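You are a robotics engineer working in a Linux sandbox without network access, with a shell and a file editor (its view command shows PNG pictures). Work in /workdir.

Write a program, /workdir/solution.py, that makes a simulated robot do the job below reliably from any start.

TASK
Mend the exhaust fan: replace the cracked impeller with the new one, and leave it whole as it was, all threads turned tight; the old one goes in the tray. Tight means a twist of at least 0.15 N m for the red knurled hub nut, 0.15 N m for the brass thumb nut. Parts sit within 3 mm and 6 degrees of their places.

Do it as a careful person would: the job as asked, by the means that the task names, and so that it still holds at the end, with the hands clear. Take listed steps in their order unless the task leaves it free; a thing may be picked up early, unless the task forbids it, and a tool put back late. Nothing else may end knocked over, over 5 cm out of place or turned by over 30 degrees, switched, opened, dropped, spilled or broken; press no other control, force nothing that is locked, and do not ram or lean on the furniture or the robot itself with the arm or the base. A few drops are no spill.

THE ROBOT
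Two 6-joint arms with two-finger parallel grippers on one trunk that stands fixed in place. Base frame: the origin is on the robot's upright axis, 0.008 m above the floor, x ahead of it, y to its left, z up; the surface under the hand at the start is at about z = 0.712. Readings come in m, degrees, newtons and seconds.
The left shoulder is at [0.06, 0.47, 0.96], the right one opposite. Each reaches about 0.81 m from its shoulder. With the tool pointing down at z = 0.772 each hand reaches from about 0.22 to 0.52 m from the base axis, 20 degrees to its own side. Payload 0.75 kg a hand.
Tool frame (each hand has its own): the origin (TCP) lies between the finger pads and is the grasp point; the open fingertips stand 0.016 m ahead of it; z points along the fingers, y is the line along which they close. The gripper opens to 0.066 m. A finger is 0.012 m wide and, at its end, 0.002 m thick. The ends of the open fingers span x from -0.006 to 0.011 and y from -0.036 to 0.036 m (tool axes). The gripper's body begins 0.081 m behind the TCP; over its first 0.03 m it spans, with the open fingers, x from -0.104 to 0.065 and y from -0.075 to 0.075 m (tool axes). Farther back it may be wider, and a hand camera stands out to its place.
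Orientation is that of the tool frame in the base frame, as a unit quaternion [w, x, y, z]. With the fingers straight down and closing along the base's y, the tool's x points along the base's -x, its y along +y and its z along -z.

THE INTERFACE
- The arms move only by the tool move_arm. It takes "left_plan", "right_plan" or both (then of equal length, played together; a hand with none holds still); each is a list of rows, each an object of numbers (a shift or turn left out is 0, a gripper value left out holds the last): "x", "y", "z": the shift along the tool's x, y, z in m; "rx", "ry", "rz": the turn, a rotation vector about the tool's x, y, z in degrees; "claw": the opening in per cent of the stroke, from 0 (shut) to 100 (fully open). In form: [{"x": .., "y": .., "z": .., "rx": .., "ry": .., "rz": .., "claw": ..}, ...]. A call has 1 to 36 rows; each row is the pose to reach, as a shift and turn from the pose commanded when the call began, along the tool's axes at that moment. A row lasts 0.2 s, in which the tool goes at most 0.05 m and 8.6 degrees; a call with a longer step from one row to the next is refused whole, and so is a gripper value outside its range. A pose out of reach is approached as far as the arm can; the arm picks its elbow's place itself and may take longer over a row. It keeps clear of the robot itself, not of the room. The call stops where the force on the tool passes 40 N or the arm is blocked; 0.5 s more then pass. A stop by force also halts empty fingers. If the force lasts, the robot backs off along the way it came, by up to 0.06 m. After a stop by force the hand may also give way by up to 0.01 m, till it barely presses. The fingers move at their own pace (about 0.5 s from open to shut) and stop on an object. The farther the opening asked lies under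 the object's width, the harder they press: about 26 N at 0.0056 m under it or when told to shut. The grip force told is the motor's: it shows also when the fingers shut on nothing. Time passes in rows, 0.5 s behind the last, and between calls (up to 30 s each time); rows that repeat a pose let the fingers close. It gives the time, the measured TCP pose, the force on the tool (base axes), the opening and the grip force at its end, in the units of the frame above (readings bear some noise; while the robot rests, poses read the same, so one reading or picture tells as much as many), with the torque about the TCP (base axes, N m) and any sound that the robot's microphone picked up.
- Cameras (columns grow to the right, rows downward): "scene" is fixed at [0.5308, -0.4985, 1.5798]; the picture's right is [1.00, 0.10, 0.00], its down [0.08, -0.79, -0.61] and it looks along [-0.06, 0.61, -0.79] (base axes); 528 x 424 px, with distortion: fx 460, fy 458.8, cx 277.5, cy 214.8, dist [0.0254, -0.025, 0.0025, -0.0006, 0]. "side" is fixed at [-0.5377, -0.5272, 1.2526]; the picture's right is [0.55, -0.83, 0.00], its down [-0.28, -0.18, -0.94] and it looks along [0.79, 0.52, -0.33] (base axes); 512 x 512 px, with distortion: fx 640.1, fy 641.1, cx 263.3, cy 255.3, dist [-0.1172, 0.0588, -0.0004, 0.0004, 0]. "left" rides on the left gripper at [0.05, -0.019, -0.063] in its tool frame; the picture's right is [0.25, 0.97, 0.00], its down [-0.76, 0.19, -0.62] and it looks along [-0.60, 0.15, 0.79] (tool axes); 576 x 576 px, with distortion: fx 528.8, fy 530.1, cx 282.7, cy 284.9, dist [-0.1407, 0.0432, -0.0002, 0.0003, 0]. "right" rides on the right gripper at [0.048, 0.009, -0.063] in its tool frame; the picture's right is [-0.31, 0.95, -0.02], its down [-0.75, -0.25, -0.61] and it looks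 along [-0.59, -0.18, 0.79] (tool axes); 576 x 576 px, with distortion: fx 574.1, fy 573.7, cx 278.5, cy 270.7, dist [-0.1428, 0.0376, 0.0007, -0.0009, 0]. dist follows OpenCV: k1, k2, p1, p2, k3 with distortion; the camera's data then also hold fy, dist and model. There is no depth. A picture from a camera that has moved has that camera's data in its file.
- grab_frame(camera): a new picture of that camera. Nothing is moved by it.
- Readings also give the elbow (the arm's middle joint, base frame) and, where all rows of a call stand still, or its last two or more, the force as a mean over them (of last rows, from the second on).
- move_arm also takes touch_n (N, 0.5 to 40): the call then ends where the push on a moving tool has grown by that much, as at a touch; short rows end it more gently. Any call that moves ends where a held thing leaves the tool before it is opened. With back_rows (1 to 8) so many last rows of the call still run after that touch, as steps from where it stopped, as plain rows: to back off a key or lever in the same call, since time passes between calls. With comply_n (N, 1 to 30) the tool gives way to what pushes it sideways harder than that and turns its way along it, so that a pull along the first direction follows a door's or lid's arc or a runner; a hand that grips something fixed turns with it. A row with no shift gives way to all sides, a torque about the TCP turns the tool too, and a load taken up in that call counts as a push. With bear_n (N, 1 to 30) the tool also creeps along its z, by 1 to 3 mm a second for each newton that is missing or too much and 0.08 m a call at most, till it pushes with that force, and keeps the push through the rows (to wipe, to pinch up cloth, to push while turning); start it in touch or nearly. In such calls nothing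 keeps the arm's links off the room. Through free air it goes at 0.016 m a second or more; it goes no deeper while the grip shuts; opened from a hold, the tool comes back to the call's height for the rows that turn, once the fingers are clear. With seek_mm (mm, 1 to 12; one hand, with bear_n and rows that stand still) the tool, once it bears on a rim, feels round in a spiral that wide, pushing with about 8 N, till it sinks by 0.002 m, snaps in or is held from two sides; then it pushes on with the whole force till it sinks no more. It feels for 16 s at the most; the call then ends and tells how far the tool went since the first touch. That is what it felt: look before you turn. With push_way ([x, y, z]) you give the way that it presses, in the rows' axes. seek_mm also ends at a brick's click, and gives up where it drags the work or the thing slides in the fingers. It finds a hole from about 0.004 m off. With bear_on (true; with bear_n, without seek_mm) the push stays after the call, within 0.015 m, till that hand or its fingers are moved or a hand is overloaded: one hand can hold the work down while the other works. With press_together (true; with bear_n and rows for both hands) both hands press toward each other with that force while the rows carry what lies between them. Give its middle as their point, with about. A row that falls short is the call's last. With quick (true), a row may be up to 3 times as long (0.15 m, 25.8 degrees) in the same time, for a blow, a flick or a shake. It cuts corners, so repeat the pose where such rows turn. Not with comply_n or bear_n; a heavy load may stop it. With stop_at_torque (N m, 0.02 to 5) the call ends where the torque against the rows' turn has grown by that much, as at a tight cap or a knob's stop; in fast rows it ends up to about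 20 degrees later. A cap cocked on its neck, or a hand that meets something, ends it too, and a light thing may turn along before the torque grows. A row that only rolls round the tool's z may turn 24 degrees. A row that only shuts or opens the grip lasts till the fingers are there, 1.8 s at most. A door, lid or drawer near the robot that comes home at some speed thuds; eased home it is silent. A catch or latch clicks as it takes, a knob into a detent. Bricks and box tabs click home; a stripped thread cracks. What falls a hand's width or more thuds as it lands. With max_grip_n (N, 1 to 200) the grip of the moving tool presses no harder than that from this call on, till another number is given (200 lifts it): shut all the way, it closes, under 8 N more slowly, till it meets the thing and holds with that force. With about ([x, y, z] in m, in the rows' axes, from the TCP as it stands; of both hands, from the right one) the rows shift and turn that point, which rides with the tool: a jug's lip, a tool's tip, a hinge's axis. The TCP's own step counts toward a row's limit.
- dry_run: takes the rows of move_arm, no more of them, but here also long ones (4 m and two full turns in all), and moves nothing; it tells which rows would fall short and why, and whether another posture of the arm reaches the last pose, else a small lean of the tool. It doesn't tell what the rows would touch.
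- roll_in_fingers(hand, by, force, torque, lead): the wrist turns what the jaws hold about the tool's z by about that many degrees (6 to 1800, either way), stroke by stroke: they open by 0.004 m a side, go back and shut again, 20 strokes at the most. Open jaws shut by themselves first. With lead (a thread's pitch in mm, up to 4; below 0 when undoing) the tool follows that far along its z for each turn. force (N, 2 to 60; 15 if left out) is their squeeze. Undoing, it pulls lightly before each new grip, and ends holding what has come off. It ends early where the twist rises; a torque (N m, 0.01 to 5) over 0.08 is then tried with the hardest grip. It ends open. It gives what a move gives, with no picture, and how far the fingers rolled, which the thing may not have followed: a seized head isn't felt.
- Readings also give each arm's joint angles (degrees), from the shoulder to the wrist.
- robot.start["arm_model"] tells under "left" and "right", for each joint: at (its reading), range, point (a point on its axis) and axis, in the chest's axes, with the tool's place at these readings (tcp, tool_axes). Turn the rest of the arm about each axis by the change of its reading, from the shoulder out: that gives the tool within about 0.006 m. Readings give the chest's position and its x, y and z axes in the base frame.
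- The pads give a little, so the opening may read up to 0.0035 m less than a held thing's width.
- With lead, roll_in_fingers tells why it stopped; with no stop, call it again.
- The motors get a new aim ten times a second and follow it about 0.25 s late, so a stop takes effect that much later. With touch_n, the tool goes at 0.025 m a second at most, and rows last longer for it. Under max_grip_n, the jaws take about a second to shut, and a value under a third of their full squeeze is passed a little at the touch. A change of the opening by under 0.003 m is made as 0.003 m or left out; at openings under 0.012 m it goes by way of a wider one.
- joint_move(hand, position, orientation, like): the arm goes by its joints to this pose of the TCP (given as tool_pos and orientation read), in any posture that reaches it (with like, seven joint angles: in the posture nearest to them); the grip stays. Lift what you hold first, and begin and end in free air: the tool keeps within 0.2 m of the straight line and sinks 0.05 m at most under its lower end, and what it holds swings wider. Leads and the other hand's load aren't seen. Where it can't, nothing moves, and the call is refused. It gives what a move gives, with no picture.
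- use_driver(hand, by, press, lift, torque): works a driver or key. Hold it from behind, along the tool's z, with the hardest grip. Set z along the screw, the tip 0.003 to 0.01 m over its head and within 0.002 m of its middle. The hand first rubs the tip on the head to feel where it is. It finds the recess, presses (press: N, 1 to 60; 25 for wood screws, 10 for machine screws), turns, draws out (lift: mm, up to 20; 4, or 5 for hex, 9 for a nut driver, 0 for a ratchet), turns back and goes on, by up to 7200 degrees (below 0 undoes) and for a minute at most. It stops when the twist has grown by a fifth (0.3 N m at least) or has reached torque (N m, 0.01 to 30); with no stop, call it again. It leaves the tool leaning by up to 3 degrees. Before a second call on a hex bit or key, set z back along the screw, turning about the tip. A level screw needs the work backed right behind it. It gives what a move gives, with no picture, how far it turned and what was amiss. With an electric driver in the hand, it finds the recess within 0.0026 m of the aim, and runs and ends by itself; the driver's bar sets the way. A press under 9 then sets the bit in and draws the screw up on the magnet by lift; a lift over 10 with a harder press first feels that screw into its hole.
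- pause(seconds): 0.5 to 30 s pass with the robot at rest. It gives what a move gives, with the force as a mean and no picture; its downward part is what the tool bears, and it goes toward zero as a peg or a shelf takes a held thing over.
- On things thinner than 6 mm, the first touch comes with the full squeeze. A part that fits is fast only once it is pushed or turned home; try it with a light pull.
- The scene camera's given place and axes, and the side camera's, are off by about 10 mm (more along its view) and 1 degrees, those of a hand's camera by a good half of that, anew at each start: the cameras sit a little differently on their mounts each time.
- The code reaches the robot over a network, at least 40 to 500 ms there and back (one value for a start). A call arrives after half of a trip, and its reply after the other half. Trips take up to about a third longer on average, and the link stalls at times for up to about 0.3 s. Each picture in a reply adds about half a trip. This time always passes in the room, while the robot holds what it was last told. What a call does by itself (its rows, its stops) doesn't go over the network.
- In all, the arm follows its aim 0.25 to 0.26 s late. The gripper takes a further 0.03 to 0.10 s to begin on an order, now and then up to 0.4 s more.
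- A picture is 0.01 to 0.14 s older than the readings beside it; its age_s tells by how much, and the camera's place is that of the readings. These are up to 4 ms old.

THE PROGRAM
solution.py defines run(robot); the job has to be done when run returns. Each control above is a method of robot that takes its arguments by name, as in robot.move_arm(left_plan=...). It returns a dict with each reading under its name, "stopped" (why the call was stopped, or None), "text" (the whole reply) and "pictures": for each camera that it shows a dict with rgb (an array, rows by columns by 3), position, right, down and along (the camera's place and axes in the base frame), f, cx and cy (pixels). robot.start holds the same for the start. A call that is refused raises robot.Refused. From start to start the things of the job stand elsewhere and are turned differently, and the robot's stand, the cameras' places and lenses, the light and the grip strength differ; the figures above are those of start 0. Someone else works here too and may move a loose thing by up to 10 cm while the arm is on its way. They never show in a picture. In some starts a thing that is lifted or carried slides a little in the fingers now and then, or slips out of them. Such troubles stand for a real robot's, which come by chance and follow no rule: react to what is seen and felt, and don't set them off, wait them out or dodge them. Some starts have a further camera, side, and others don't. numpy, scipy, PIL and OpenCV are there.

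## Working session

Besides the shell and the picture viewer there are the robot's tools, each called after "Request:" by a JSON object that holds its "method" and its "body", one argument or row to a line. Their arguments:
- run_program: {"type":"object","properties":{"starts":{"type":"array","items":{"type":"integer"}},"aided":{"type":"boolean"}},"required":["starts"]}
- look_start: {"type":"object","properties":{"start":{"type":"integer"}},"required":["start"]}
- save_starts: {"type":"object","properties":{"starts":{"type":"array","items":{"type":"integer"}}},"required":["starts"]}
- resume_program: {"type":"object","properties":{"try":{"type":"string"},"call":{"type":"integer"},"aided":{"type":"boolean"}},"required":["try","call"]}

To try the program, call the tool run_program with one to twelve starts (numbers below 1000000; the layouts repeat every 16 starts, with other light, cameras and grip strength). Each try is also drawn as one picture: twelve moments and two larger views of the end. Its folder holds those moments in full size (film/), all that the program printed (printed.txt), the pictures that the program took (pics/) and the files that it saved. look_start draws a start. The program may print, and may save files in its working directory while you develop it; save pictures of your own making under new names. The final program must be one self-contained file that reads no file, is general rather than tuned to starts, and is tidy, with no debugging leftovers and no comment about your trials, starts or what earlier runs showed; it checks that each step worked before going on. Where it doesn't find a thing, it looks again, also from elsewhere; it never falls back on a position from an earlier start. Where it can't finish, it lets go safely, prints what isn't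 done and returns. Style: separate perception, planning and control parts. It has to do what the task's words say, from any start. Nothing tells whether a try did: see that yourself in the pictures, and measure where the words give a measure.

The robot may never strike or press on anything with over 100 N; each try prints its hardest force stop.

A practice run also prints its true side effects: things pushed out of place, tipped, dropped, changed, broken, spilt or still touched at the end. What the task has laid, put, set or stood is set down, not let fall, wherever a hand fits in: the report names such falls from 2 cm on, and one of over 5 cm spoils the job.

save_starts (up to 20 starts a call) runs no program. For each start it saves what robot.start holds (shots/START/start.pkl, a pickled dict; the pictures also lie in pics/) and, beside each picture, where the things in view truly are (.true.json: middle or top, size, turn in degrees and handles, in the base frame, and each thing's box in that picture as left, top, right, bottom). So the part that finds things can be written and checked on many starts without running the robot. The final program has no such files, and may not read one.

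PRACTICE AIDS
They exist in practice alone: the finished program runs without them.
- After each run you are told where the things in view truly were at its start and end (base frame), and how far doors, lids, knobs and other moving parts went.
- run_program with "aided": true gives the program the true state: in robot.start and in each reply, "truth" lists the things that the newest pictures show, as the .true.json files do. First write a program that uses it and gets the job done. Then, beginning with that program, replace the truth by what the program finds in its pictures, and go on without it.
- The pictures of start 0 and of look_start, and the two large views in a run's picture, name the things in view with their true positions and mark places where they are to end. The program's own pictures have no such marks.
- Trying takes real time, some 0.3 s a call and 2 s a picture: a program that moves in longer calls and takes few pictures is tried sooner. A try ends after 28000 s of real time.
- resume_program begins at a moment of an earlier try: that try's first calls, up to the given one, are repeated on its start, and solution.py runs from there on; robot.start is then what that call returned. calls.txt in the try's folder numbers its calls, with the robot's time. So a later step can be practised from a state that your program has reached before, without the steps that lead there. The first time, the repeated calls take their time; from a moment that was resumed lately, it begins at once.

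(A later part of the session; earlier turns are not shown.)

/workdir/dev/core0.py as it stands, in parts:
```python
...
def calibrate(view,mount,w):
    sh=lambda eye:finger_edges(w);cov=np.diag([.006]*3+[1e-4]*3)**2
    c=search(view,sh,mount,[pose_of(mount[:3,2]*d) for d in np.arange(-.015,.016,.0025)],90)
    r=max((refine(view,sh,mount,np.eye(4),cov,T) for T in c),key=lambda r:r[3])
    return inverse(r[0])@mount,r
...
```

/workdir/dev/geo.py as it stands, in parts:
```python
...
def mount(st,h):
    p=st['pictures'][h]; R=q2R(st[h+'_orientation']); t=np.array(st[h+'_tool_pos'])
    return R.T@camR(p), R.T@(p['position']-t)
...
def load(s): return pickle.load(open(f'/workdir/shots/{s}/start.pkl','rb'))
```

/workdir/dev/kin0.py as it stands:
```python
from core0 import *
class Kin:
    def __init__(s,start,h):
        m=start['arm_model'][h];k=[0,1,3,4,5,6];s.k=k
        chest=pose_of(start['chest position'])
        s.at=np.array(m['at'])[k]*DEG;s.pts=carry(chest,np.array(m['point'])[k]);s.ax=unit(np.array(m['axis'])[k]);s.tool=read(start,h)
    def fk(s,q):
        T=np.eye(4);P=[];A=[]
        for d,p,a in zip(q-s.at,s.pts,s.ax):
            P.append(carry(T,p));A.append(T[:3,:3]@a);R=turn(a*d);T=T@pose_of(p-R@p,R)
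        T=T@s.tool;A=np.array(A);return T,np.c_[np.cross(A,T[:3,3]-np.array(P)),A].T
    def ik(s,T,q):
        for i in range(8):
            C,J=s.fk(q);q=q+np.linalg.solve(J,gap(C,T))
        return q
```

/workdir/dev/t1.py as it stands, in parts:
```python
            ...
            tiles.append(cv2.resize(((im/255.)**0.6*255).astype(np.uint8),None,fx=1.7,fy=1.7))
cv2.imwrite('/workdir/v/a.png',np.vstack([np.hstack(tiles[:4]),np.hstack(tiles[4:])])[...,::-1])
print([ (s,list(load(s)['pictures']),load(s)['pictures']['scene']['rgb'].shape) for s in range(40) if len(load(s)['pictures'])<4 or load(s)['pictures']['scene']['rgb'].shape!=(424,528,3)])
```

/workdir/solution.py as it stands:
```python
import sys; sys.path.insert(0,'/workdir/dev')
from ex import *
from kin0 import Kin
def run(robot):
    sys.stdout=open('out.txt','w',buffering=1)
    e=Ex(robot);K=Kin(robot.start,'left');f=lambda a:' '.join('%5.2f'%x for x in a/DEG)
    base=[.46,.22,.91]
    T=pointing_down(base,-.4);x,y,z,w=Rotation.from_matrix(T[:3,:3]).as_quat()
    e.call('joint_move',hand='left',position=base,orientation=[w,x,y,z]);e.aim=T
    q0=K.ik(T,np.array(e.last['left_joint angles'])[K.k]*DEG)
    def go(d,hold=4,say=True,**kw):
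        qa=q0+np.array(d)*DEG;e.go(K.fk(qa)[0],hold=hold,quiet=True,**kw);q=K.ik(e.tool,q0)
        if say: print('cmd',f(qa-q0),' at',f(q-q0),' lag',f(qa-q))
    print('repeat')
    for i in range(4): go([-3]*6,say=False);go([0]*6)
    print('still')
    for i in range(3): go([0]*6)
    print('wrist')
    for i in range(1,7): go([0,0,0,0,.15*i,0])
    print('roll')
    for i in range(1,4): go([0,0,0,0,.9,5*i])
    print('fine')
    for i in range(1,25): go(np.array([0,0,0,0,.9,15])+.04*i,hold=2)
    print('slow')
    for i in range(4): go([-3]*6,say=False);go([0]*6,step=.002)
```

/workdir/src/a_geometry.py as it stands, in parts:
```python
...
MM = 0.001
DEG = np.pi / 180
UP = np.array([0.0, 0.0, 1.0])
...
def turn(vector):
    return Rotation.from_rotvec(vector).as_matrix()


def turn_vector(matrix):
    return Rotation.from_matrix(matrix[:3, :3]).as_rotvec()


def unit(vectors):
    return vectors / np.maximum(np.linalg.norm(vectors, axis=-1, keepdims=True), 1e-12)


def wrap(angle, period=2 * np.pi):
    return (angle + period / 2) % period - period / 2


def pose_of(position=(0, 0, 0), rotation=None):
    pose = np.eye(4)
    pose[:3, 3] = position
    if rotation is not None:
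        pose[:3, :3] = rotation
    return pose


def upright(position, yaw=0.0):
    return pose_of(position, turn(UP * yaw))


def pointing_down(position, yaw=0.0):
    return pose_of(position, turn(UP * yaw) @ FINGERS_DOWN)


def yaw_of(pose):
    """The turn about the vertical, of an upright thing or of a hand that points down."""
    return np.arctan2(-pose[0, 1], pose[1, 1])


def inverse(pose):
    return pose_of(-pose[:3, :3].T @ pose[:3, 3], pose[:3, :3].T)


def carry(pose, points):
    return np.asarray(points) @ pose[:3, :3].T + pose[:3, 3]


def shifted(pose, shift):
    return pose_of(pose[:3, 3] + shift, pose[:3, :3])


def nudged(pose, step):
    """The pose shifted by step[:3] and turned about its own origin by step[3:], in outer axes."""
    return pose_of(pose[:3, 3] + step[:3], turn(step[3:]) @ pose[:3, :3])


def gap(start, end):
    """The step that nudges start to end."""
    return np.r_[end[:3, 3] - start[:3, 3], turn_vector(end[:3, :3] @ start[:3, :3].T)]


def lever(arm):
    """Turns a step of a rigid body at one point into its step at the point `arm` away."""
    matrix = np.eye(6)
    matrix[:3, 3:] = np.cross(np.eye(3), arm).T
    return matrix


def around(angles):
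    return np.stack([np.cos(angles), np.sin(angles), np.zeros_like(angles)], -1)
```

```bash
cd /workdir && python - <<'E'
import re
s=open('src/a_geometry.py').read()
s=s.replace("    return Rotation.from_rotvec(vector).as_matrix()","    return cv2.Rodrigues(np.asarray(vector, float))[0]")
open('src/a_geometry.py','w').write(s)
E
cat > src/b_shapes.py <<'E'
# ======================================================================================
# Shapes of the things (own frames, z up, nominal sizes in millimetres)
# ======================================================================================

# Kinds of edge: any change of colour, the border of something green, the border of something
# dark (both with the thing on the left, seen from above), a thin bright line.
STEP, GREEN, DARK, WIRE = range(4)

Edges = namedtuple("Edges", "points tangents kinds")
Cylinder = namedtuple("Cylinder", "x y radius bottom top")


def join(parts):
    return Edges(*(np.concatenate(column) for column in zip(*parts)))


def select(edges, keep):
    return Edges(*(column[keep] for column in edges))


def line(start, end, count, kind=STEP):
    start, end = np.array(start, float), np.array(end, float)
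    shares = np.arange(1, count + 1)[:, None] / (count + 1)
    return Edges(start + shares * (end - start), np.tile(unit(end - start), (count, 1)),
                 np.full(count, kind))


def ring(centre, radius, count, kind=STEP):
    angles = np.arange(count) * 2 * np.pi / count
    return Edges(np.array(centre) + radius * around(angles), around(angles + np.pi / 2),
                 np.full(count, kind))


def flanks(cylinder, eye, count=8):
    """The two upright outlines of a cylinder as seen from the eye."""
    foot = np.array([cylinder.x, cylinder.y, 0])
    dx, dy, _ = eye - foot
    spread = np.arccos(min(cylinder.radius / max(np.hypot(dx, dy), 1e-9), 1))
    sides = foot + cylinder.radius * around(np.arctan2(dy, dx) + np.array([spread, -spread]))
    return join([line(side + UP * cylinder.bottom, side + UP * cylinder.top, count)
                 for side in sides])


def hidden(points, eye, cylinders):
    """Which points lie behind one of the cylinders."""
    behind = np.zeros(len(points), bool)
    rays = eye - points
    climb = np.where(abs(rays[:, 2]) < 1e-9, 1e-9, rays[:, 2])
    run = np.maximum((rays[:, :2] ** 2).sum(1), 1e-12)
    for x, y, radius, bottom, top in cylinders:
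        enter = np.clip((bottom - points[:, 2]) / climb, 0, 1)
        leave = np.clip((top - points[:, 2]) / climb, 0, 1)
        offsets = points[:, :2] - (x, y)
        nearest = np.clip(-(offsets * rays[:, :2]).sum(1) / run, enter, leave)
        distance = np.linalg.norm(offsets + nearest[:, None] * rays[:, :2], axis=1)
        behind |= (leave - enter > 1e-3) & (distance < 0.99 * radius)
    return behind


class Shape:
    """Edges, cylinders whose outlines show (columns) and cylinders that hide things (solids)."""

    def __init__(self, edges=(), columns=(), solids=()):
        self.edges, self.columns, self.solids = list(edges), list(columns), list(solids)

    def __add__(self, other):
        return Shape(self.edges + other.edges, self.columns + other.columns,
                     self.solids + other.solids)

    def placed(self, shift=(0, 0, 0), scale=1.0):
        """The shape scaled about its origin and then shifted."""
        x, y, z = shift

        def move(cylinders):
            return [Cylinder(*(np.array(one) * scale + (x, y, 0, z, z))) for one in cylinders]

        edges = [one._replace(points=one.points * scale + shift) for one in self.edges]
        return Shape(edges, move(self.columns), move(self.solids))

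    def bulk(self):
        """The shape as something that only hides others."""
        return Shape(solids=self.solids)

    def hulls(self):
        """Convex sets of points that together enclose the shape."""
        return [join([ring((x, y, z), radius, 16) for z in (bottom, top)]).points
                for x, y, radius, bottom, top in self.solids]

    def seen_from(self, eye):
        edges = join(self.edges + [flanks(column, eye) for column in self.columns])
        return select(edges, ~hidden(edges.points, eye, self.solids))


FINGER_TIP = 16 * MM


def finger_corner(opening, side, back, camera_side, outer):
    """A corner of a finger's cross-section, `back` behind its tip, in the tool frame."""
    x = 7.6 * MM + 0.209 * back if camera_side else -2.3 * MM - 0.335 * back
    y = 1.9 * MM + 0.415 * back if outer else 0.087 * back
    return x, side * (opening / 2 + y), FINGER_TIP - back


def fingers_shape(opening):
    outline = (((0, True, False), (0, False, False), 10),
               ((0, False, False), (30 * MM, False, False), 16),
               ((20 * MM, True, True), (0, True, True), 16))
    return Shape(line(*[finger_corner(opening, side, *end) for end in (start, stop)][::side],
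                      count, DARK)
                 for side in (-1, 1) for start, stop, count in outline)


def finger_hulls(opening):
    return [np.array([finger_corner(opening, side, back, camera_side, outer)
                      for back in np.linspace(0, 55 * MM, 4)
                      for camera_side in (True, False) for outer in (True, False)])
            for side in (-1, 1)]


POST_OFFSET = 100.3


def housing_shape():
    """The square plate with the duct; the two posts stand on the x axis."""
    corners = 85 * np.sqrt(2) * around(np.arange(5) * np.pi / 2) + 3 * UP
    shape = Shape([line(a, b, 40, GREEN) for a, b in zip(corners, corners[1:])],
                  solids=[Cylinder(0, 0, 67, 0, 65)])
    for side in (-1, 1):
        shape += Shape([ring((0, side * 101, 3), 3, 10)],
                       [Cylinder(side * POST_OFFSET, 0, 7.9, 8, 55)],
                       [Cylinder(side * POST_OFFSET, 0, 7.9, 0, 61)])
    return shape


def guard_shape():
    return Shape([ring((0, 0, 0), 15.2, 30)], solids=[Cylinder(0, 0, 15.2, -40, 0), Cylinder(0, 0, 52, -50, -24)])


def thumb_nut_shape():
    return Shape([ring((0, 0, 0), 13, 40), ring((0, 0, 0), 3.17, 12)],
                 solids=[Cylinder(0, 0, 13, -17, 0)])


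E
cat > src/c_perception.py <<'E'
# ======================================================================================
# Perception
# ======================================================================================

Fit = namedtuple("Fit", "pose covariance share count")


def spread(shift, tilt, yaw=1e-4, height=None):
    """A covariance for the pose of a thing, from standard deviations in the outer axes."""
    return np.diag([shift, shift, shift if height is None else height, tilt, tilt, yaw]) ** 2


class View:
    """One picture, freed of lens distortion, with the pose of its camera."""

    BORDER = 16
    DIRECTIONS = 16

    def __init__(self, picture):
        self.focal = np.array([picture["f"], picture.get("fy", picture["f"])])
        self.middle = np.array([picture["cx"], picture["cy"]]) + self.BORDER
        raw, straight = np.eye(3), np.eye(3)
        raw[:2] = np.c_[np.diag(self.focal), self.middle - self.BORDER]
        straight[:2] = np.c_[np.diag(self.focal), self.middle]
        rows, columns = picture["rgb"].shape[:2]
        x, y = cv2.initUndistortRectifyMap(
            raw, np.array(picture.get("dist", np.zeros(5)), float), None, straight,
            (columns + 2 * self.BORDER, rows + 2 * self.BORDER), cv2.CV_32F)
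        smooth = cv2.GaussianBlur(np.float32(picture["rgb"]), (0, 0), 0.6)
        self.rgb = cv2.remap(smooth, x, y, cv2.INTER_LINEAR, borderMode=cv2.BORDER_REPLICATE)
        self.free = np.uint8((x > 3) & (x < columns - 4) & (y > 3) & (y < rows - 4))
        left, _, right = np.linalg.svd(np.c_[picture["right"], picture["down"], picture["along"]])
        self.camera = pose_of(picture["position"], left @ right)

    def project(self, points):
        local = carry(inverse(self.camera), points)
        return local[..., :2] / np.maximum(local[..., 2:], 2 * MM) * self.focal + self.middle

    def rays(self, pixels):
        flat = (np.asarray(pixels) - self.middle) / self.focal
        return np.concatenate([flat, np.ones_like(flat[..., :1])], -1) @ self.camera[:3, :3].T

    def on_level(self, pixels, height):
        """Where the rays through the pixels meet a level plane."""
        rays = self.rays(pixels)
        eye = self.camera[:3, 3]
        return eye + rays * (height - eye[2]) / np.minimum(rays[..., 2:], -1e-3)

    def cover(self, hulls, margin=5):
        """Leaves out of all further work what lies behind these convex sets of points."""
        for points in hulls:
            outline = cv2.convexHull(np.int32(np.round(self.project(points))))
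            cv2.fillConvexPoly(self.free, outline, 0)
            cv2.polylines(self.free, [outline], True, 0, 2 * margin)

    def index(self, pixels):
        """Rows and columns of the pixels; those outside fall on the picture's unused border."""
        whole = np.clip(pixels + 0.5, 0, np.array(self.free.shape[::-1]) - 1).astype(np.int32)
        return whole[..., 1], whole[..., 0]

    def shows(self, pixels):
        return self.free[self.index(pixels)] > 0

    def outline(self, shape, pose):
        """The shape's visible edges: outer points, pixels, normals in the picture and kinds."""
        edges = shape.seen_from(carry(inverse(pose), self.camera[:3, 3]))
        points = carry(pose, edges.points)
        pixels = self.project(points)
        along = unit(self.project(carry(pose, edges.points + 0.1 * MM * edges.tangents)) - pixels)
        return points, pixels, np.c_[-along[:, 1], along[:, 0]], edges.kinds

    def nearest_edges(self, pixels, normals, kinds, reach):
        """For each pixel the offset along its normal to the likeliest edge, and its contrast."""
        steps = np.arange(-reach - 3, reach + 3.01, 0.5)
        lines = pixels[:, None] + steps[:, None] * normals[:, None]
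        sideways = np.c_[normals[:, 1], -normals[:, 0]][:, None]
        profile = np.mean([cv2.remap(self.rgb, np.float32(lines + k * sideways), None,
                                     cv2.INTER_LINEAR, borderMode=cv2.BORDER_REPLICATE)
                           for k in range(-2, 3)], 0)
        level = profile.mean((1, 2))[:, None] + 20
        jump = profile[:, 8:-4] - profile[:, 4:-8]
        step = np.linalg.norm(jump, axis=2) / level / 1.7
        green = np.log((profile[..., 1] + 12) / (profile[..., 0] + 12))
        grey = profile.mean(2)
        response = np.choose(kinds[:, None], [
            step,
            (step / 2 + (green[:, 4:-8] - green[:, 8:-4]).clip(0))
            * (green[:, :-12] - green[:, 12:] > 0.06),
            jump.mean(2).clip(0) / level,
            (grey[:, 6:-6] - np.maximum(grey[:, :-12], grey[:, 12:])).clip(0) / level])
        steps = steps[7:-7]
        before, here, after = response[:, :-2], response[:, 1:-1], response[:, 2:]
        peaks = here * ((here >= before) & (here > after))
        merit = np.sqrt(peaks) * np.exp(-0.5 * (steps / (0.8 * reach)) ** 2)
        best = np.arange(len(pixels)), merit.argmax(1)
        bend = np.minimum(before[best] - 2 * here[best] + after[best], -1e-9)
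        fraction = np.clip(0.5 * (before[best] - after[best]) / bend, -0.5, 0.5)
        return steps[best[1]] + 0.5 * fraction, peaks[best]

    @cached_property
    def gradients(self):
        tones = cv2.GaussianBlur(np.log(self.rgb + 12), (0, 0), 1.0)
        return cv2.Sobel(tones, -1, 1, 0, scale=1 / 8), cv2.Sobel(tones, -1, 0, 1, scale=1 / 8)

    def evidence(self, kind, direction, slack):
        """How much each pixel looks like lying within `slack` of an edge of this kind."""
        cos, sin = around(np.array(direction * 2 * np.pi / self.DIRECTIONS))[:2].tolist()
        across = cv2.addWeighted(self.gradients[0], cos, self.gradients[1], sin, 0)
        along = cv2.addWeighted(self.gradients[0], -sin, self.gradients[1], cos, 0)
        if kind in (GREEN, DARK):
            mix = np.array([[33.0, -33, 0]] if kind == GREEN else [[8.0, 8, 8]])
            strength = cv2.transform(across, mix) - 1.5 * abs(cv2.transform(along, mix))
        else:
            mix = np.full((1, 3), 280.0)
            strength = (np.sqrt(cv2.transform(across * across, mix))
                        - 1.5 * np.sqrt(cv2.transform(along * along, mix)))
        disc = cv2.getStructuringElement(cv2.MORPH_ELLIPSE, (2 * slack + 1,) * 2)
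        near = cv2.dilate(np.clip(strength - 0.1, 0, 1) * self.free, disc)
        return (cv2.GaussianBlur(near, (0, 0), 0.6 * slack) - 0.25) * self.free


def refine(view, shape, expected, covariance, start=None, reaches=(10, 8, 6, 4, 3, 3)):
    """Fits the shape's pose to the edges in the picture, weighed against what was expected."""
    pose = expected if start is None else start
    trust = np.linalg.inv(covariance)
    for reach in reaches:
        outline = view.outline(shape, pose)
        points, pixels, normals, kinds = (column[view.shows(outline[1])] for column in outline)
        if len(points) < 6:
            return Fit(expected, covariance, 0.0, 0)
        offsets, contrast = view.nearest_edges(pixels, normals, kinds, reach)
        slopes = np.stack([((view.project(points + 1e-5 * axis) - pixels) * normals).sum(1) / 1e-5
                           for axis in np.eye(3)], 1)
        jacobian = np.c_[slopes, np.cross(points - pose[:3, 3], slopes)]
        clarity = np.clip((contrast - 0.02) / 0.06, 0, 1)
        step, pull = np.zeros(6), trust @ gap(pose, expected)
        for width in reach * np.array([1, 0.6, 0.35, 0.25]):
            weighted = jacobian.T * clarity / (1 + ((offsets - jacobian @ step) / width) ** 2) ** 2
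            information = weighted @ jacobian + trust
            step = np.linalg.solve(information, weighted @ offsets + pull)
        pose = nudged(pose, step)
    matched = (abs(offsets - jacobian @ step) < 1.2) & (clarity > 0.3)
    return Fit(pose, np.linalg.inv(information), matched.mean(), matched.sum())


def candidates(view, shape, poses, shifts, slack=3, count=4):
    """Tries each of the poses with each of the shifts and gives the most promising results."""
    maps, found = {}, []
    to_camera = inverse(view.camera)
    local_shifts = np.float32(shifts @ to_camera[:3, :3].T)
    for pose in poses:
        points, _, normals, kinds = view.outline(shape, pose)
        turns = np.arctan2(normals[:, 1], normals[:, 0]) / (2 * np.pi)
        directions = np.round(turns * view.DIRECTIONS).astype(int) % view.DIRECTIONS
        scores = np.zeros(len(shifts), np.float32)
        for point, kind, direction in zip(np.float32(carry(to_camera, points)), kinds, directions):
            if kind in (STEP, WIRE):
                kind, direction = STEP, direction % (view.DIRECTIONS // 2)
            if (kind, direction) not in maps:
                maps[kind, direction] = view.evidence(kind, direction, slack)
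            local = point + local_shifts
            pixels = local[:, :2] / np.maximum(local[:, 2:], 2 * MM) * view.focal + view.middle
            scores += maps[kind, direction][view.index(pixels)]
        for _ in range(count):
            best = scores.argmax()
            found.append((scores[best], shifted(pose, shifts[best])))
            scores[np.linalg.norm(shifts - shifts[best], axis=1) < 5 * MM] = -np.inf
    return [pose for _, pose in sorted(found, key=lambda one: -one[0])[:count]]


def locate(view, shape, expected, covariance, slack=3):
    """Finds the shape anywhere within 2.5 standard deviations of the expected pose."""
    deviations = 2.5 * np.sqrt(np.diag(covariance))
    points = view.outline(shape, expected)[0]
    pitch = 1.3 * slack * np.median(np.linalg.norm(points - view.camera[:3, 3], axis=1)) / view.focal[0]
    radius = np.linalg.norm(points - expected[:3, 3], axis=1).mean()
    sight = points.mean(0) - view.camera[:3, 3]
    depth_pitch = pitch * abs(sight[2]) / radius

    def ladder(half, step):
        return np.arange(-round(half / step), round(half / step) + 1) * step

    sideways = [ladder(half, pitch) for half in deviations[:2]]
    x, y, z = np.meshgrid(*sideways, ladder(deviations[2], depth_pitch))
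    shifts = np.c_[x.ravel(), y.ravel(), z.ravel()]
    poses = [nudged(expected, np.r_[0, 0, 0, 0, 0, yaw]) for yaw in ladder(deviations[5], pitch / radius)]
    starts = candidates(view, shape, poses, shifts, slack)
    return max((refine(view, shape, expected, covariance, start) for start in starts),
               key=lambda fit: fit.count * fit.share)


def find_mount(view, mount, opening):
    """Corrects where a hand camera sits by where it sees the fingers."""
    view.camera = mount
    fit = locate(view, fingers_shape(opening), np.eye(4), spread(6 * MM, 1e-4))
    return fit._replace(pose=inverse(fit.pose) @ mount)


E
cat > src/d_planning.py <<'E'
# ======================================================================================
# Planning
# ======================================================================================

HAND_LENGTH = 0.2
WRIST_REACH = 0.585
ROLL_LIMIT = 166 * DEG


class Kinematics:
    """One arm's chain of six joints, in the frame of its readings."""

    JOINTS = [0, 1, 3, 4, 5, 6]

    def __init__(self, model, chest, tool):
        self.home = np.array(model["at"])[self.JOINTS] * DEG
        self.points = np.array(model["point"])[self.JOINTS] + chest
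        self.axes = unit(np.array(model["axis"])[self.JOINTS])
        self.shoulder = self.points[1]
        self.tool = tool

    def forward(self, joints):
        """The tool's pose and its Jacobian."""
        pose, points, axes = np.eye(4), [], []
        for angle, point, axis in zip(joints - self.home, self.points, self.axes):
            points.append(carry(pose, point))
            axes.append(pose[:3, :3] @ axis)
            rotation = turn(axis * angle)
            pose = pose @ pose_of(point - rotation @ point, rotation)
        pose = pose @ self.tool
        return pose, np.c_[np.cross(axes, pose[:3, 3] - np.array(points)), axes].T

    def solve(self, pose, joints):
        """The joint angles for a pose, starting from nearby ones."""
        for _ in range(40):
            reached, jacobian = self.forward(joints)
            step = np.linalg.solve(jacobian.T @ jacobian + 1e-6 * np.eye(6),
                                   jacobian.T @ gap(reached, pose))
            joints = joints + step / max(1, abs(step).max() / 0.3)
            if abs(step).max() < 1e-4:
                break
        return joints

    def slack(self, joints):
        """Middle and half width of the band in which a joint's aim may lie without moving it."""
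        pose = self.forward(joints)[0]
        weight = pose[:3, 3] - 0.6 * HAND_LENGTH * pose[:3, 2]
        reach = np.linalg.norm((weight - self.shoulder)[:2])
        middle = np.array([0, 0.1 - 3.2 * reach, -0.2, 0, 0, 0])
        half = np.array([0.13, 0.55 + reach, 0.33, 0.15, 0.22, 0.2])
        return middle * DEG, half * DEG

    def bearing(self, position):
        x, y = (position - self.shoulder)[:2]
        return np.arctan2(y, x)

    def reaches(self, pose):
        wrist = pose[:3, 3] - HAND_LENGTH * pose[:3, 2]
        return np.linalg.norm(wrist - self.shoulder) < WRIST_REACH

    def straight_path(self, joints, goal, stride):
        """Joint angles along a straight line; the hand rolls the way that its range allows."""
        start = self.forward(joints)[0]
        roll = np.clip(wrap(self.solve(goal, joints)[5]), -1.03 * ROLL_LIMIT, 1.03 * ROLL_LIMIT) - joints[5]
        whole = gap(start, goal @ upright((0, 0, 0), roll))
        count = int(np.ceil(max(np.linalg.norm(whole[:3]) / stride,
                                np.linalg.norm(whole[3:] - roll * start[:3, 2]) / (6.5 * DEG), 1)))
        path = []
        for share in np.arange(1, count + 1) / count:
            joints = self.solve(nudged(start, share * whole) @ upright((0, 0, 0), -share * roll), joints)
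            path.append(joints)
        return path


E
cat > src/e_control.py <<'E'
# ======================================================================================
# Control
# ======================================================================================

STROKE = 66 * MM
FAST, SLOW, CREEP = 30 * MM, 8 * MM, 2.5 * MM


class Setback(Exception):
    """A step did not work out; it may be tried again."""


class Arm:
    """One arm with its hand and camera. It makes up for the sag and friction of the joints."""

    ROWS = 36

    def __init__(self, robot, side):
        self.robot, self.side, self.reply = robot, side, robot.start
        self.chain = Kinematics(robot.start["arm_model"][side], robot.start["chest position"],
                                self.reading)
        self.joints = self.chain.home
        self.aim = self.reading
        self.sag = np.zeros(6)
        self.skew = np.zeros(3)
        self.mount = inverse(self.reading) @ View(robot.start["pictures"][side]).camera

    # ---- readings

    def read(self, name):
        return np.array(self.reply[f"{self.side}_{name}"])

    @property
    def reading(self):
        quaternion = np.roll(self.read("orientation"), -1)
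        return pose_of(self.read("tool_pos"), Rotation.from_quat(quaternion).as_matrix())

    @property
    def pose(self):
        """The hand's pose: the reading, less the skew that the camera has found in it."""
        return nudged(self.reading, np.r_[0, 0, 0, self.skew])

    @property
    def opening(self):
        return float(self.read("gripper_width"))

    def photograph(self):
        view = View(self.robot.grab_frame(camera=self.side)["pictures"][self.side])
        view.camera = self.pose @ self.mount
        return view

    def look(self):
        view = self.photograph()
        view.cover(carry(self.pose, hull) for hull in finger_hulls(self.opening))
        return view

    # ---- moves

    def note(self, reply):
        self.reply = reply
        self.joints = self.chain.solve(self.reading, self.read("joint angles")[self.chain.JOINTS] * DEG)

    def send(self, rows, **options):
        self.note(self.robot.move_arm(**{f"{self.side}_plan": rows}, **options))
        return self.reply["stopped"]

    def play(self, aims, claw=None):
        """Commands a series of poses, one for each row."""
        while aims:
            rows = []
            for aim in aims[:self.ROWS]:
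                step = inverse(self.aim) @ aim
                numbers = np.r_[step[:3, 3], turn_vector(step) / DEG]
                if np.linalg.norm(numbers[3:]) > 120:
                    break
                rows.append(dict(zip(("x", "y", "z", "rx", "ry", "rz"), numbers.tolist())))
            if claw is not None:
                rows[0]["claw"] = claw
            self.aim, aims = aims[len(rows) - 1], aims[len(rows):]
            if self.send(rows):
                self.aim = self.reading
                raise Setback(self.reply["stopped"])

    def aim_for(self, joints, directions=0.0):
        """The pose to command so that joints which move in these directions get there."""
        middle, half = self.chain.slack(joints)
        return self.chain.forward(joints + middle + self.sag + directions * half)[0]

    def anchor(self):
        """In free air: commands an absolute pose, so that the aim is known exactly."""
        self.aim = self.aim_for(self.joints)
        quaternion = np.roll(Rotation.from_matrix(self.aim[:3, :3]).as_quat(), 1)
        self.note(self.robot.joint_move(hand=self.side, position=self.aim[:3, 3].tolist(),
                                        orientation=quaternion.tolist()))

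    def move(self, *goals, stride=FAST, opening=None, free=True):
        """Goes along straight lines. Moves through free air teach how much the joints sag."""
        path = [self.joints]
        for goal in goals:
            path += self.chain.straight_path(path[-1], nudged(goal, np.r_[0, 0, 0, -self.skew]), stride)
        path.insert(-1, 0.3 * path[-2] + 0.7 * path[-1])
        directions, aims = np.zeros(6), []
        for before, after in zip(path, path[1:]):
            directions = np.clip(directions + (after - before) / (0.12 * DEG), -1, 1)
            if not aims:
                aims.append(self.aim_for(before, directions))
            aims.append(self.aim_for(after, directions))
        aims = self.subdivided(aims) + [aims[-1]] * 2 + [self.aim_for(path[-1])]
        self.play(aims, None if opening is None else 100 * opening / STROKE)
        if free:
            self.sag += 0.5 * np.clip(path[-1] - self.joints, -2 * DEG, 2 * DEG)

    def subdivided(self, aims):
        """The poses, with more in between where a row would be too long."""
        result = []
        for before, after in zip([self.aim] + aims, aims):
            step = gap(before, after)
            count = int(max(np.linalg.norm(step[:3]) / 0.047, np.linalg.norm(step[3:]) / (8 * DEG))) + 1
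            result += [nudged(before, step * (k + 1) / count) for k in range(count)]
        return result

    def settle(self, goal, tolerance=0.8 * MM, tries=4):
        """Corrects until the readings show the goal; heights count half."""
        for _ in range(tries):
            if np.linalg.norm(gap(self.pose, goal)[:3] * (1, 1, 0.5)) < tolerance:
                return
            self.move(goal, stride=SLOW)

    def grip(self, force):
        self.send([{"claw": 0}], max_grip_n=force)

    def open(self, opening):
        self.send([{"claw": 100 * opening / STROKE}])

    def roll(self, angle, advance=0.0, pace=23.5 * DEG, first=(), **options):
        """Rolls about the fingers' axis, clockwise seen from the wrist, and goes along it."""
        count = max(int(np.ceil(abs(angle) / pace)), 1)
        rows = [{"rz": angle / DEG * k / count, "z": advance * k / count} for k in range(1, count + 1)]
        before = self.joints[5]
        stopped = self.send([*first, *rows], **options)
        if stopped and "measured one" in stopped:
            self.aim = self.reading
        else:
            share = (before - self.joints[5]) / angle if stopped else 1
            self.aim = self.aim @ upright((0, 0, advance * share), angle * share)
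        return stopped


E
cat > dev/build.py <<'E'
import glob,sys
def source(skip=()):
    return ''.join(open(f).read() for f in sorted(glob.glob('/workdir/src/[a-z]_*.py')) if f.split('/')[-1][0] not in skip).rstrip()+'\n'
if __name__=='__main__':
    open('/workdir/dev/lib.py','w').write(source())
    if 'final' in sys.argv: open('/workdir/solution.py','w').write(source())
E
cat > dev/tools.py <<'E'
import sys,pickle,json,glob,time,os
sys.path.insert(0,'/workdir/dev')
from lib import *
np.set_printoptions(suppress=True,precision=3,linewidth=190)
def mm(v): return (np.asarray(v)*1000).round(1)
def g6(g): return '%s %s'%(mm(g[:3]),(g[3:]/DEG).round(1))
def picture(view,sc=1):
    im=((view.rgb[...,::-1].clip(0,255)/255.)**.7*255).astype(np.uint8)
    return cv2.resize(im,None,fx=sc,fy=sc,interpolation=cv2.INTER_CUBIC)
def draw(view,shape,pose,im=None,sc=1):
    if im is None: im=picture(view,sc)
    P,U,N,K=view.outline(shape,pose);ok=view.shows(U)
    if ok.sum()<1: return im
    off,c=view.nearest_edges(U[ok],N[ok],K[ok],3);good=(abs(off)<1.2)&(c>.038)
    for u,g in zip(U[ok],good): cv2.circle(im,tuple(np.round(((u+.5)*sc-.5)*8).astype(int).tolist()),12,(0,255,0) if g else (0,0,255),-1,cv2.LINE_AA,3)
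    return im
def sheet(ims,cols,size,out,labels=None):
    rows=(len(ims)+cols-1)//cols;M=np.zeros((rows*size,cols*size,3),np.uint8)
    for k,im in enumerate(ims):
        s=size/max(im.shape[:2]);im=cv2.resize(im,None,fx=s,fy=s,interpolation=cv2.INTER_AREA if s<1 else cv2.INTER_CUBIC)[:size,:size]
        r,c=divmod(k,cols);M[r*size:r*size+im.shape[0],c*size:c*size+im.shape[1]]=im
        if labels: cv2.putText(M,str(labels[k]),(c*size+3,r*size+14),0,.45,(0,255,255),1)
    cv2.imwrite('/workdir/v/'+out,M)
class Fake:
    def __init__(s,start): s.start=start
E
python dev/build.py && cat > dev/t8.py <<'E'
from tools import *
import core0
for n in (0,3,5,8):
  st=pickle.load(open(f'/workdir/shots/{n}/start.pkl','rb'))
  for h in('left','right'):
    a=Arm(Fake(st),h);t=time.time();v=View(st['pictures'][h]);f=find_mount(v,a.mount,a.opening);t=time.time()-t
    m,r=core0.calibrate(core0.View(st['pictures'][h]),a.mount,a.opening)
    print(n,h,mm(f.pose[:3,3]),round(f.share,2),f.count,'%.2fs'%t,'| old',mm(m[:3,3]),round(r[2],2),r[3])
g=pointing_down([.45,.2,.85],1.)
p=a.chain.straight_path(a.joints,pointing_down([.35,-.2,.85],1.),.03);print(len(p),gap(a.chain.forward(p[-1])[0],pointing_down([.35,-.2,.85],1.)),p[-1]/DEG)
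E
python dev/t8.py
```

```text
0 left [ 49.9 -16.8 -58.7] 0.63 50 0.20s | old [ 49.9 -16.8 -58.7] 0.65 51
0 right [ 46.7   7.6 -57.9] 0.95 57 0.22s | old [ 46.7   7.6 -57.9] 0.98 59
3 left [ 58.6 -13.3 -74.7] 0.88 74 0.19s | old [ 58.6 -13.3 -74.7] 0.88 74
3 right [ 54.5  12.1 -64.9] 0.71 53 0.18s | old [ 54.5  12.1 -65. ] 0.72 54
5 left [ 42.5 -14.  -62.9] 0.85 68 0.17s | old [ 42.5 -14.  -62.9] 0.85 67
5 right [ 44.   13.1 -52.8] 0.75 55 0.15s | old [ 44.   13.1 -52.7] 0.79 57
8 left [ 46.   -9.8 -58.9] 0.92 55 0.19s | old [ 46.   -9.8 -58.9] 0.93 56
8 right [ 51.3   6.7 -63.1] 0.76 53 0.15s | old [ 51.3   6.7 -63.1] 0.77 54
9 [ 0.  0.  0. -0.  0. -0.] [ 42.948  18.676 107.061   0.062  54.267 -14.449]
```

```bash
cd /workdir && cat >> dev/tools.py <<'E'
class Spy:
    """wraps the robot: numbers calls, logs them, keeps each picture's data"""
    def __init__(s,robot,n=0):
        s.robot=robot;s.start=robot.start;s.Refused=robot.Refused;s.n=n;s.last=robot.start;s.truth=robot.start.get('truth',[]);s.log=open('calls.log','w',buffering=1);s.t0=time.time()
    def __getstate__(s): return {}
    def __setstate__(s,d): pass
    def __getattr__(s,name):
        if name.startswith('_') or name=='robot': raise AttributeError(name)
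        def call(**kw):
            r=getattr(s.robot,name)(**kw);s.n+=1
            if name=='grab_frame':
                s.truth=r.get('truth',[]);s.shot={k:v for k,v in r['pictures'][kw['camera']].items() if k!='rgb'};s.shot['file']=os.path.abspath('pics/%03d_%s.png'%(s.n,kw['camera']))
                print(s.n,'picture',kw['camera'],file=s.log)
            elif 'clock' in r:
                s.last=r;h=kw.get('hand') or ('left' if 'left_plan' in kw else 'right');rows=kw.get(h+'_plan',[{}])
                ex=[l for l in r['text'].split('\n') if not l.startswith(('clock','left_','right_','chest','left joints','right joints'))]
                print(s.n,name[:5],h[0],'t%.0f/%.0f'%(r['clock'],time.time()-s.t0),len(rows),{k:round(v*(1000 if k in 'xyz' else 1),1) for k,v in {**rows[0],**rows[-1]}.items() if abs(v)>(.001 if k in 'xyz' else 1) or k=='claw'},
                      {k:v for k,v in kw.items() if k not in(h+'_plan','hand','position','orientation')} or '',mm(r[h+'_tool_pos']),'j7',r[h+'_joint angles'][6],'F',r.get(h+'_mean force',r[h+'_force']),'Tz',r[h+'_wrist_torque'][2],'w',mm(r[h+'_gripper_width']),r[h+'_grasp_force'],ex or '',file=s.log)
            return r
        return call
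    def true(s,name): return [t for t in s.truth if name in t['name']]
    def tell(s,*names):
        return '; '.join('%s %s y%d t%d'%(t['name'].split()[0]+'.'+t['name'].split()[-1],[round(x*1000) for x in t['centre'][:2]+t['foot_top_z']],t['yaw'],t['tilt']) for n in names for t in s.true(n))
def keep(spy,arm,tag,**more):
    with open('views.pkl','ab') as f:
        pickle.dump(dict(n=spy.n,tag=tag,shot=spy.shot,side=arm.side,reading=arm.reading,pose=arm.pose,mount=arm.mount.copy(),joints=arm.joints,opening=arm.opening,truth=spy.truth,**more),f)
def records(run):
    out=[]
    with open(f'/workdir/runs/{run}/views.pkl','rb') as f:
        while True:
            try: r=pickle.load(f)
            except EOFError: return out
            r['run']=run;out.append(r)
def view_of(r,fingers=True):
    v=View({**r['shot'],'rgb':cv2.imread(f"/workdir/runs/{r['run']}/pics/"+os.path.basename(r['shot']['file']))[...,::-1]});v.camera=r['pose']@r['mount']
    if fingers: v.cover(carry(r['pose'],h) for h in finger_hulls(r['opening']))
    return v
E
cat > dev/ex2.py <<'E'
from tools import *
class Ex:
    def __init__(s,spy):
        s.spy=spy;s.a=Arm(spy,'left');s.b=Arm(spy,'right')
        f=spy.true('green')[0];s.scale=f['size'][0]/170;s.true=upright([*f['centre'][:2],f['foot_top_z'][0]],(f['yaw']+45)*DEG);s.fan=s.true.copy();s.on={'near','far','guard'}
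    def save(s): pickle.dump(s,open(f'state{s.spy.n}.pkl','wb'));print('SAVED',s.spy.n)
    def at(s,x,z): return carry(s.fan,np.array([x,0,z])*s.scale)
    def shape(s,skip=None):
        sh=housing_shape()
        for n,p,c in(('near',thumb_nut_shape(),(-POST_OFFSET,0,82)),('far',thumb_nut_shape(),(POST_OFFSET,0,82)),('guard',guard_shape(),(0,0,112))):
            if n in s.on: sh+=p.placed(c) if n!=skip else p.placed(c).bulk()+p.placed(np.array(c)+[0,0,7]).bulk()
        return sh.placed(scale=s.scale)
    def snap(s,tag,a=None,**k):
        a=a or s.a;v=a.look();keep(s.spy,a,tag,on=set(s.on),fan=s.fan,scale=s.scale,**k);return v
    def calib(s,a):
        v=a.photograph();keep(s.spy,a,'cal');f=find_mount(v,a.mount,a.opening);a.mount=f.pose;print('mount',mm(f.pose[:3,3]),f[2:])
    def look(s,level=0,tag='look',skip=None):
        a=s.a;v=s.snap(tag);A=lever(s.fan[:3,3]-a.pose[:3,3])
        cov=A@[spread(2*MM,.4*DEG,.8*DEG),spread(3*MM,1*DEG,1.5*DEG),spread(8*MM,4*DEG,4*DEG)][level]@A.T
        f=locate(v,s.shape(skip),s.fan,cov,3+level);g=gap(s.fan,f.pose);print(s.spy.n,'  fan',g6(g),round(f.share,2),f.count)
        if f.share<.5 or f.count<25: return
        c=-g[3:]*[1,1,level==2];old=a.pose;a.skew=turn_vector(turn(c)@turn(a.skew));P=a.pose@inverse(old)@f.pose;s.fan=upright(P[:3,3],yaw_of(P))
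    def move(s,*T,a=None,**k):
        a=a or s.a;a.move(*T,**k);print(s.spy.n,'move miss',g6(gap(T[-1],a.pose)),'sag',(a.sag/DEG).round(2))
    def settle(s,T):
        n=s.spy.n;s.a.settle(T);print(s.spy.n,'settle',s.spy.n-n,g6(gap(T,s.a.pose)))
    def disc(s,p,r,sd=2*MM,bore=3.17,tag='disc'):
        v=s.snap(tag,p=p);sh=Shape([ring((0,0,0),r,40)]+([ring((0,0,0),bore,12)] if bore else [])).placed(scale=s.scale)
        f=locate(v,sh,upright(p),spread(sd,.3*DEG));print(s.spy.n,'  disc',mm(f.pose[:3,3]),'in tool',mm(carry(inverse(s.a.pose),f.pose[:3,3])),round(f.share,2),f.count)
        return f.pose[:3,3] if f.share>.45 else p
    def unscrew(s,x,z,name,n,bore=3.17,sign=-1,deep=4):
        a=s.a;p=s.at(x,z);yaw=a.chain.bearing(p)
        s.move(pointing_down(s.at(x,165),yaw),opening=.04);s.look(1);p=s.at(x,z)
        s.move(pointing_down(p+UP*.028,yaw),stride=SLOW*2);p=s.disc(p,13,bore=bore)
        a.roll(-sign*ROLL_LIMIT+a.joints[5]);yaw=yaw_of(a.pose);p=s.disc(p,13,bore=bore)
        s.move(pointing_down(p+UP*deep*MM,yaw),stride=SLOW)
        for i in range(n):
            p=s.disc(p,13,bore=bore);print('     ',s.spy.tell(name,'green','cracked'));a.settle(pointing_down(p+UP*deep*MM,yaw),1.3*MM,3)
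            if i==0:
                a.grip(200)
                for k in range(4): a.roll(sign*3*DEG);print('   Tz',a.read('wrist_torque'),a.joints[5]/DEG)
            st=a.roll(sign*ROLL_LIMIT+a.joints[5],-.001,first=[dict(claw=0)],max_grip_n=200 if i==0 else 12);print(s.spy.n,'stroke w',a.opening,a.read('wrist_torque'),st)
            a.roll(-sign*ROLL_LIMIT*(i<n-1)+a.joints[5],first=[dict(claw=56)])
        return p
    def take(s,p,r,name,bore=3.17,deep=4,force=15,up=.03):
        a=s.a;yaw=yaw_of(a.pose);p=s.disc(p,r,bore=bore);s.settle(pointing_down(p+UP*deep*MM,yaw));s.snap('before');a.grip(force);print('w',a.opening);s.snap('gripped');T=a.pose
        s.move(shifted(T,UP*.008),stride=CREEP,free=False);s.snap('held');print('     ',s.spy.tell(name,'green'),a.read('force'))
        if a.pose[2,3]-T[2,3]<.002: print('STUCK?')
        s.move(shifted(T,UP*up*.65),stride=CREEP);s.snap('held');print('     ',s.spy.tell(name,'green'),a.read('force'))
        if s.spy.true('green')[0]['tilt']>0: raise Setback('fan lifted')
        s.move(shifted(T,UP*up),stride=CREEP);s.snap('held');print('     ',s.spy.tell(name,'green'),a.read('force'))
        s.move(shifted(T,UP*(up+.015)),stride=SLOW);s.snap('held')
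    def park(s,fwd,left,h,name,turned=None):
        a=s.a;xy=s.true[:2,3]+[fwd,left];z=s.fan[2,3];T=a.pose;yaw=a.chain.bearing(np.r_[xy,0]) if turned is None else turned
        s.move(pose_of([*T[:2,3],z+.16],T[:3,:3]),pointing_down([*xy,z+.16],yaw),pointing_down([*xy,z+h+.03],yaw));s.snap('held')
        s.move(pointing_down([*xy,z+h-.004],yaw),stride=.005,free=False);s.snap('set');print('     ',s.spy.tell(name),a.read('force'),a.opening)
        a.open(.045);s.move(pointing_down([*xy,z+h+.025],yaw),stride=SLOW);s.snap('parked');print('     ',s.spy.tell(name))
        s.move(pointing_down([*xy,z+.16],yaw));s.snap('parked')
def resume(robot,run,n):
    spy=Spy(robot,n);s=pickle.load(open(f'/workdir/runs/{run}/state{n}.pkl','rb'));s.spy=s.a.robot=s.b.robot=spy;return s
E
cat > solution.py <<'E'
import sys; sys.path.insert(0,'/workdir/dev')
from ex2 import *
import traceback
def run(robot):
    sys.stdout=open('out.txt','w',buffering=1)
    e=Ex(Spy(robot));a=e.a;b=e.b
    try:
        b.anchor();e.move(pointing_down([.33,-.15,.93],.5),a=b,opening=.04);e.calib(b);e.move(pointing_down([.35,-.42,1.],0),a=b)
        a.anchor();c=e.at(0,0);yaw=a.chain.bearing(c)
        e.move(pointing_down(c+[0,0,.23],yaw),opening=.04);e.calib(a);e.look(2,'survey');print('skew',a.skew/DEG)
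        for d,y in(([-.06,.2,.17],-90),([-.1,.05,.17],-20),([-.1,-.12,.17],50),([0,0,.16],100),([0,0,.16],-140),([0,0,.16],-20)):
            e.move(pointing_down(c+d,y*DEG));e.look(1,'survey');print('skew',a.skew/DEG)
        p=e.unscrew(-POST_OFFSET,82,'thumb',8);e.save();e.take(p,13,'thumb');e.on.remove('near');e.park(-.04,.17,.0205,'thumb');e.save()
        p=e.unscrew(POST_OFFSET,82,'thumb',8);e.save();e.take(p,13,'thumb');e.on.remove('far');e.park(-.04,.23,.0205,'thumb');e.save()
        yaw=yaw_of(e.fan);e.move(pointing_down(e.at(0,170),yaw),opening=.046);e.look(1);p=e.at(0,112);e.move(pointing_down(p+UP*.026,yaw));e.look();p=e.at(0,112)
        e.move(pointing_down(p+UP*.005,yaw),stride=SLOW);e.save();e.take(p,15.2,'guard',0,5,25);e.on.remove('guard');e.park(.09,.26,.055,'guard',-80*DEG);e.save()
        for z,y in((190,0),(150,70),(150,-70),(125,0),(165,0)):
            e.move(pointing_down(e.at(0,z),yaw+y*DEG));e.look(1,'open')
        e.save()
    except Exception: traceback.print_exc(file=sys.stdout);e.save()
E
```

```text
(no output)
```

Request:
{"method": "run_program", "body": {
  "starts": [3,6,11],
  "aided": true
}}

```text
start 3: the program ran to its end; ended at 413 s after 190 calls; force stops 0; side effects: none; picture: runs/011_start3/film.png
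truly, at the start (base frame, m): new impeller middle [0.344, 0.008, 0.732], turned -30.0 degrees; brass collar middle [0.454, 0.201, 0.782], turned -100.0 degrees; wire guard middle [0.454, 0.201, 0.801], turned -55.0 degrees; red knurled hub nut middle [0.454, 0.201, 0.796], turned -100.0 degrees; brass thumb nut middle [0.398, 0.28, 0.788], turned -100.0 degrees; brass thumb nut middle [0.51, 0.122, 0.788], turned -100.0 degrees; cracked impeller middle [0.454, 0.198, 0.763], turned -100.0 degrees; fan scrap top [0.34, -0.151, 0.721], turned -89.0 degrees; tray middle [0.34, -0.151, 0.727], turned -89.0 degrees; green exhaust fan middle [0.454, 0.201, 0.757], turned -100.0 degrees; batten holder middle [0.533, -0.163, 0.738], turned -101.0 degrees; see-through carrier bag middle [0.545, -0.22, 0.775]; wide yellow tape roll middle [0.589, -0.104, 0.746], turned -101.0 degrees; batten holder middle [0.518, -0.23, 0.738], turned -101.0 degrees; ceiling rose middle [0.609, -0.223, 0.772], turned -101.0 degrees; screw box middle [0.513, -0.302, 0.734], turned -95.0 degrees
truly, at the end (base frame, m): new impeller middle [0.344, 0.008, 0.732], turned -30.0 degrees; brass collar middle [0.452, 0.199, 0.782], turned -99.0 degrees; wire guard middle [0.542, 0.463, 0.741], turned -79.0 degrees; red knurled hub nut middle [0.452, 0.199, 0.796], turned -99.0 degrees; brass thumb nut middle [0.415, 0.368, 0.726], turned -41.0 degrees; brass thumb nut middle [0.414, 0.429, 0.726], turned -30.0 degrees; cracked impeller middle [0.451, 0.196, 0.763], turned -99.0 degrees; fan scrap top [0.34, -0.151, 0.721], turned -89.0 degrees; green exhaust fan middle [0.452, 0.199, 0.757], turned -99.0 degrees; lead's lamp holder middle [0.486, -0.443, 0.734], turned 125.0 degrees; lamp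 holder push bar middle [0.487, -0.446, 0.734], slid to -0.003 (shut -0.003, open 0.003); holder box middle [0.522, -0.545, 0.751], turned -99.0 degrees; screw box middle [0.513, -0.302, 0.734], turned -95.0 degrees; wide yellow tape roll middle [0.589, -0.104, 0.746], turned -101.0 degrees; batten holder middle [0.518, -0.23, 0.738], turned -101.0 degrees; fan plate box middle [0.519, -0.67, 0.774], turned -52.0 degrees
truly, parts that move: lamp holder push bar slides from -3 (shut) to 3 (open) mm: -3 at the start, -3 to -3 on the way, -3 at the end

start 6: the program ran to its end; ended at 377 s after 187 calls; force stops 0; side effects: none; picture: runs/011_start6/film.png
truly, at the start (base frame, m): new impeller middle [0.318, -0.097, 0.74], turned -44.0 degrees; wire guard middle [0.36, 0.306, 0.809], turned -42.0 degrees; red knurled hub nut middle [0.36, 0.306, 0.805], turned -87.0 degrees; brass thumb nut middle [0.287, 0.372, 0.797], turned -87.0 degrees; brass thumb nut middle [0.432, 0.24, 0.797], turned -87.0 degrees; cracked impeller middle [0.36, 0.303, 0.771], turned -87.0 degrees; fan scrap top [0.327, 0.106, 0.729], turned -78.0 degrees; green exhaust fan middle [0.36, 0.306, 0.765], turned -87.0 degrees; tray middle [0.327, 0.106, 0.734], turned -78.0 degrees; see-through carrier bag middle [0.539, -0.063, 0.783]; batten holder middle [0.513, -0.011, 0.747], turned -88.0 degrees; exhaust fan leaflet middle [0.651, 0.478, 0.858], turned -82.0 degrees; batten holder middle [0.514, -0.08, 0.747], turned -88.0 degrees; wide yellow tape roll middle [0.554, 0.059, 0.758], turned -88.0 degrees; screw box middle [0.525, -0.151, 0.743], turned -83.0 degrees; ceiling rose middle [0.601, -0.052, 0.779], turned -88.0 degrees
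truly, at the end (base frame, m): new impeller middle [0.318, -0.097, 0.74], turned -44.0 degrees; brass collar middle [0.353, 0.31, 0.79], turned -87.0 degrees; wire guard middle [0.451, 0.569, 0.749], turned -81.0 degrees; red knurled hub nut middle [0.353, 0.31, 0.805], turned -87.0 degrees; brass thumb nut middle [0.32, 0.473, 0.733], turned 21.0 degrees; brass thumb nut middle [0.321, 0.534, 0.733], turned 22.0 degrees; cracked impeller middle [0.353, 0.307, 0.771], turned -87.0 degrees; fan scrap top [0.327, 0.106, 0.729], turned -78.0 degrees; green exhaust fan middle [0.353, 0.31, 0.765], turned -87.0 degrees; tray middle [0.327, 0.106, 0.734], turned -78.0 degrees; lead's lamp holder middle [0.519, -0.296, 0.742], turned 152.0 degrees; lamp holder push bar middle [0.521, -0.298, 0.742], slid to -0.003 (shut -0.003, open 0.003); holder box middle [0.588, -0.387, 0.759], turned -88.0 degrees; exhaust fan leaflet middle [0.651, 0.478, 0.858], turned -82.0 degrees; wide yellow tape roll middle [0.554, 0.059, 0.758], turned -88.0 degrees; fan plate box middle [0.616, -0.508, 0.781], turned -38.0 degrees
truly, parts that move: lamp holder push bar slides from -3 (shut) to 3 (open) mm: -3 at the start, -3 to -3 on the way, -3 at the end

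start 11: the program ran to its end; ended at 371 s after 186 calls; force stops 0; side effects: none; picture: runs/011_start11/film.png
truly, at the start (base frame, m): new impeller middle [0.341, 0.049, 0.728], turned 114.0 degrees; brass collar middle [0.397, 0.227, 0.778], turned -92.0 degrees; wire guard middle [0.397, 0.227, 0.797], turned -47.0 degrees; red knurled hub nut middle [0.397, 0.227, 0.792], turned -92.0 degrees; brass thumb nut middle [0.331, 0.298, 0.784], turned -92.0 degrees; brass thumb nut middle [0.463, 0.156, 0.784], turned -92.0 degrees; cracked impeller middle [0.397, 0.224, 0.758], turned -92.0 degrees; fan scrap top [0.354, -0.128, 0.717], turned -108.0 degrees; green exhaust fan middle [0.397, 0.227, 0.753], turned -92.0 degrees; tray middle [0.354, -0.128, 0.723], turned -108.0 degrees; exhaust fan leaflet middle [0.737, 0.332, 0.846], turned -106.0 degrees; batten holder middle [0.545, -0.106, 0.735], turned -90.0 degrees; see-through carrier bag middle [0.569, -0.159, 0.771]; wide yellow tape roll middle [0.589, -0.039, 0.744], turned -90.0 degrees
truly, at the end (base frame, m): new impeller middle [0.341, 0.049, 0.728], turned 114.0 degrees; brass collar middle [0.39, 0.229, 0.778], turned -91.0 degrees; wire guard middle [0.487, 0.491, 0.737], turned -79.0 degrees; red knurled hub nut middle [0.39, 0.229, 0.792], turned -91.0 degrees; brass thumb nut middle [0.354, 0.4, 0.721], turned -33.0 degrees; brass thumb nut middle [0.357, 0.459, 0.721], turned -23.0 degrees; cracked impeller middle [0.39, 0.226, 0.758], turned -91.0 degrees; fan scrap top [0.354, -0.128, 0.717], turned -108.0 degrees; green exhaust fan middle [0.39, 0.229, 0.753], turned -91.0 degrees; lead's lamp holder middle [0.568, -0.386, 0.73], turned 133.0 degrees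; lamp holder push bar middle [0.57, -0.389, 0.73], slid to -0.003 (shut -0.003, open 0.003); wide yellow tape roll middle [0.589, -0.039, 0.744], turned -90.0 degrees; exhaust fan leaflet middle [0.737, 0.332, 0.846], turned -106.0 degrees; holder box middle [0.605, -0.485, 0.749], turned -90.0 degrees; screw box middle [0.551, -0.246, 0.731], turned -85.0 degrees; tray middle [0.354, -0.128, 0.723], turned -108.0 degrees
truly, parts that move: lamp holder push bar slides from -3 (shut) to 3 (open) mm: -3 at the start, -3 to -3 on the way, -3 at the end
```

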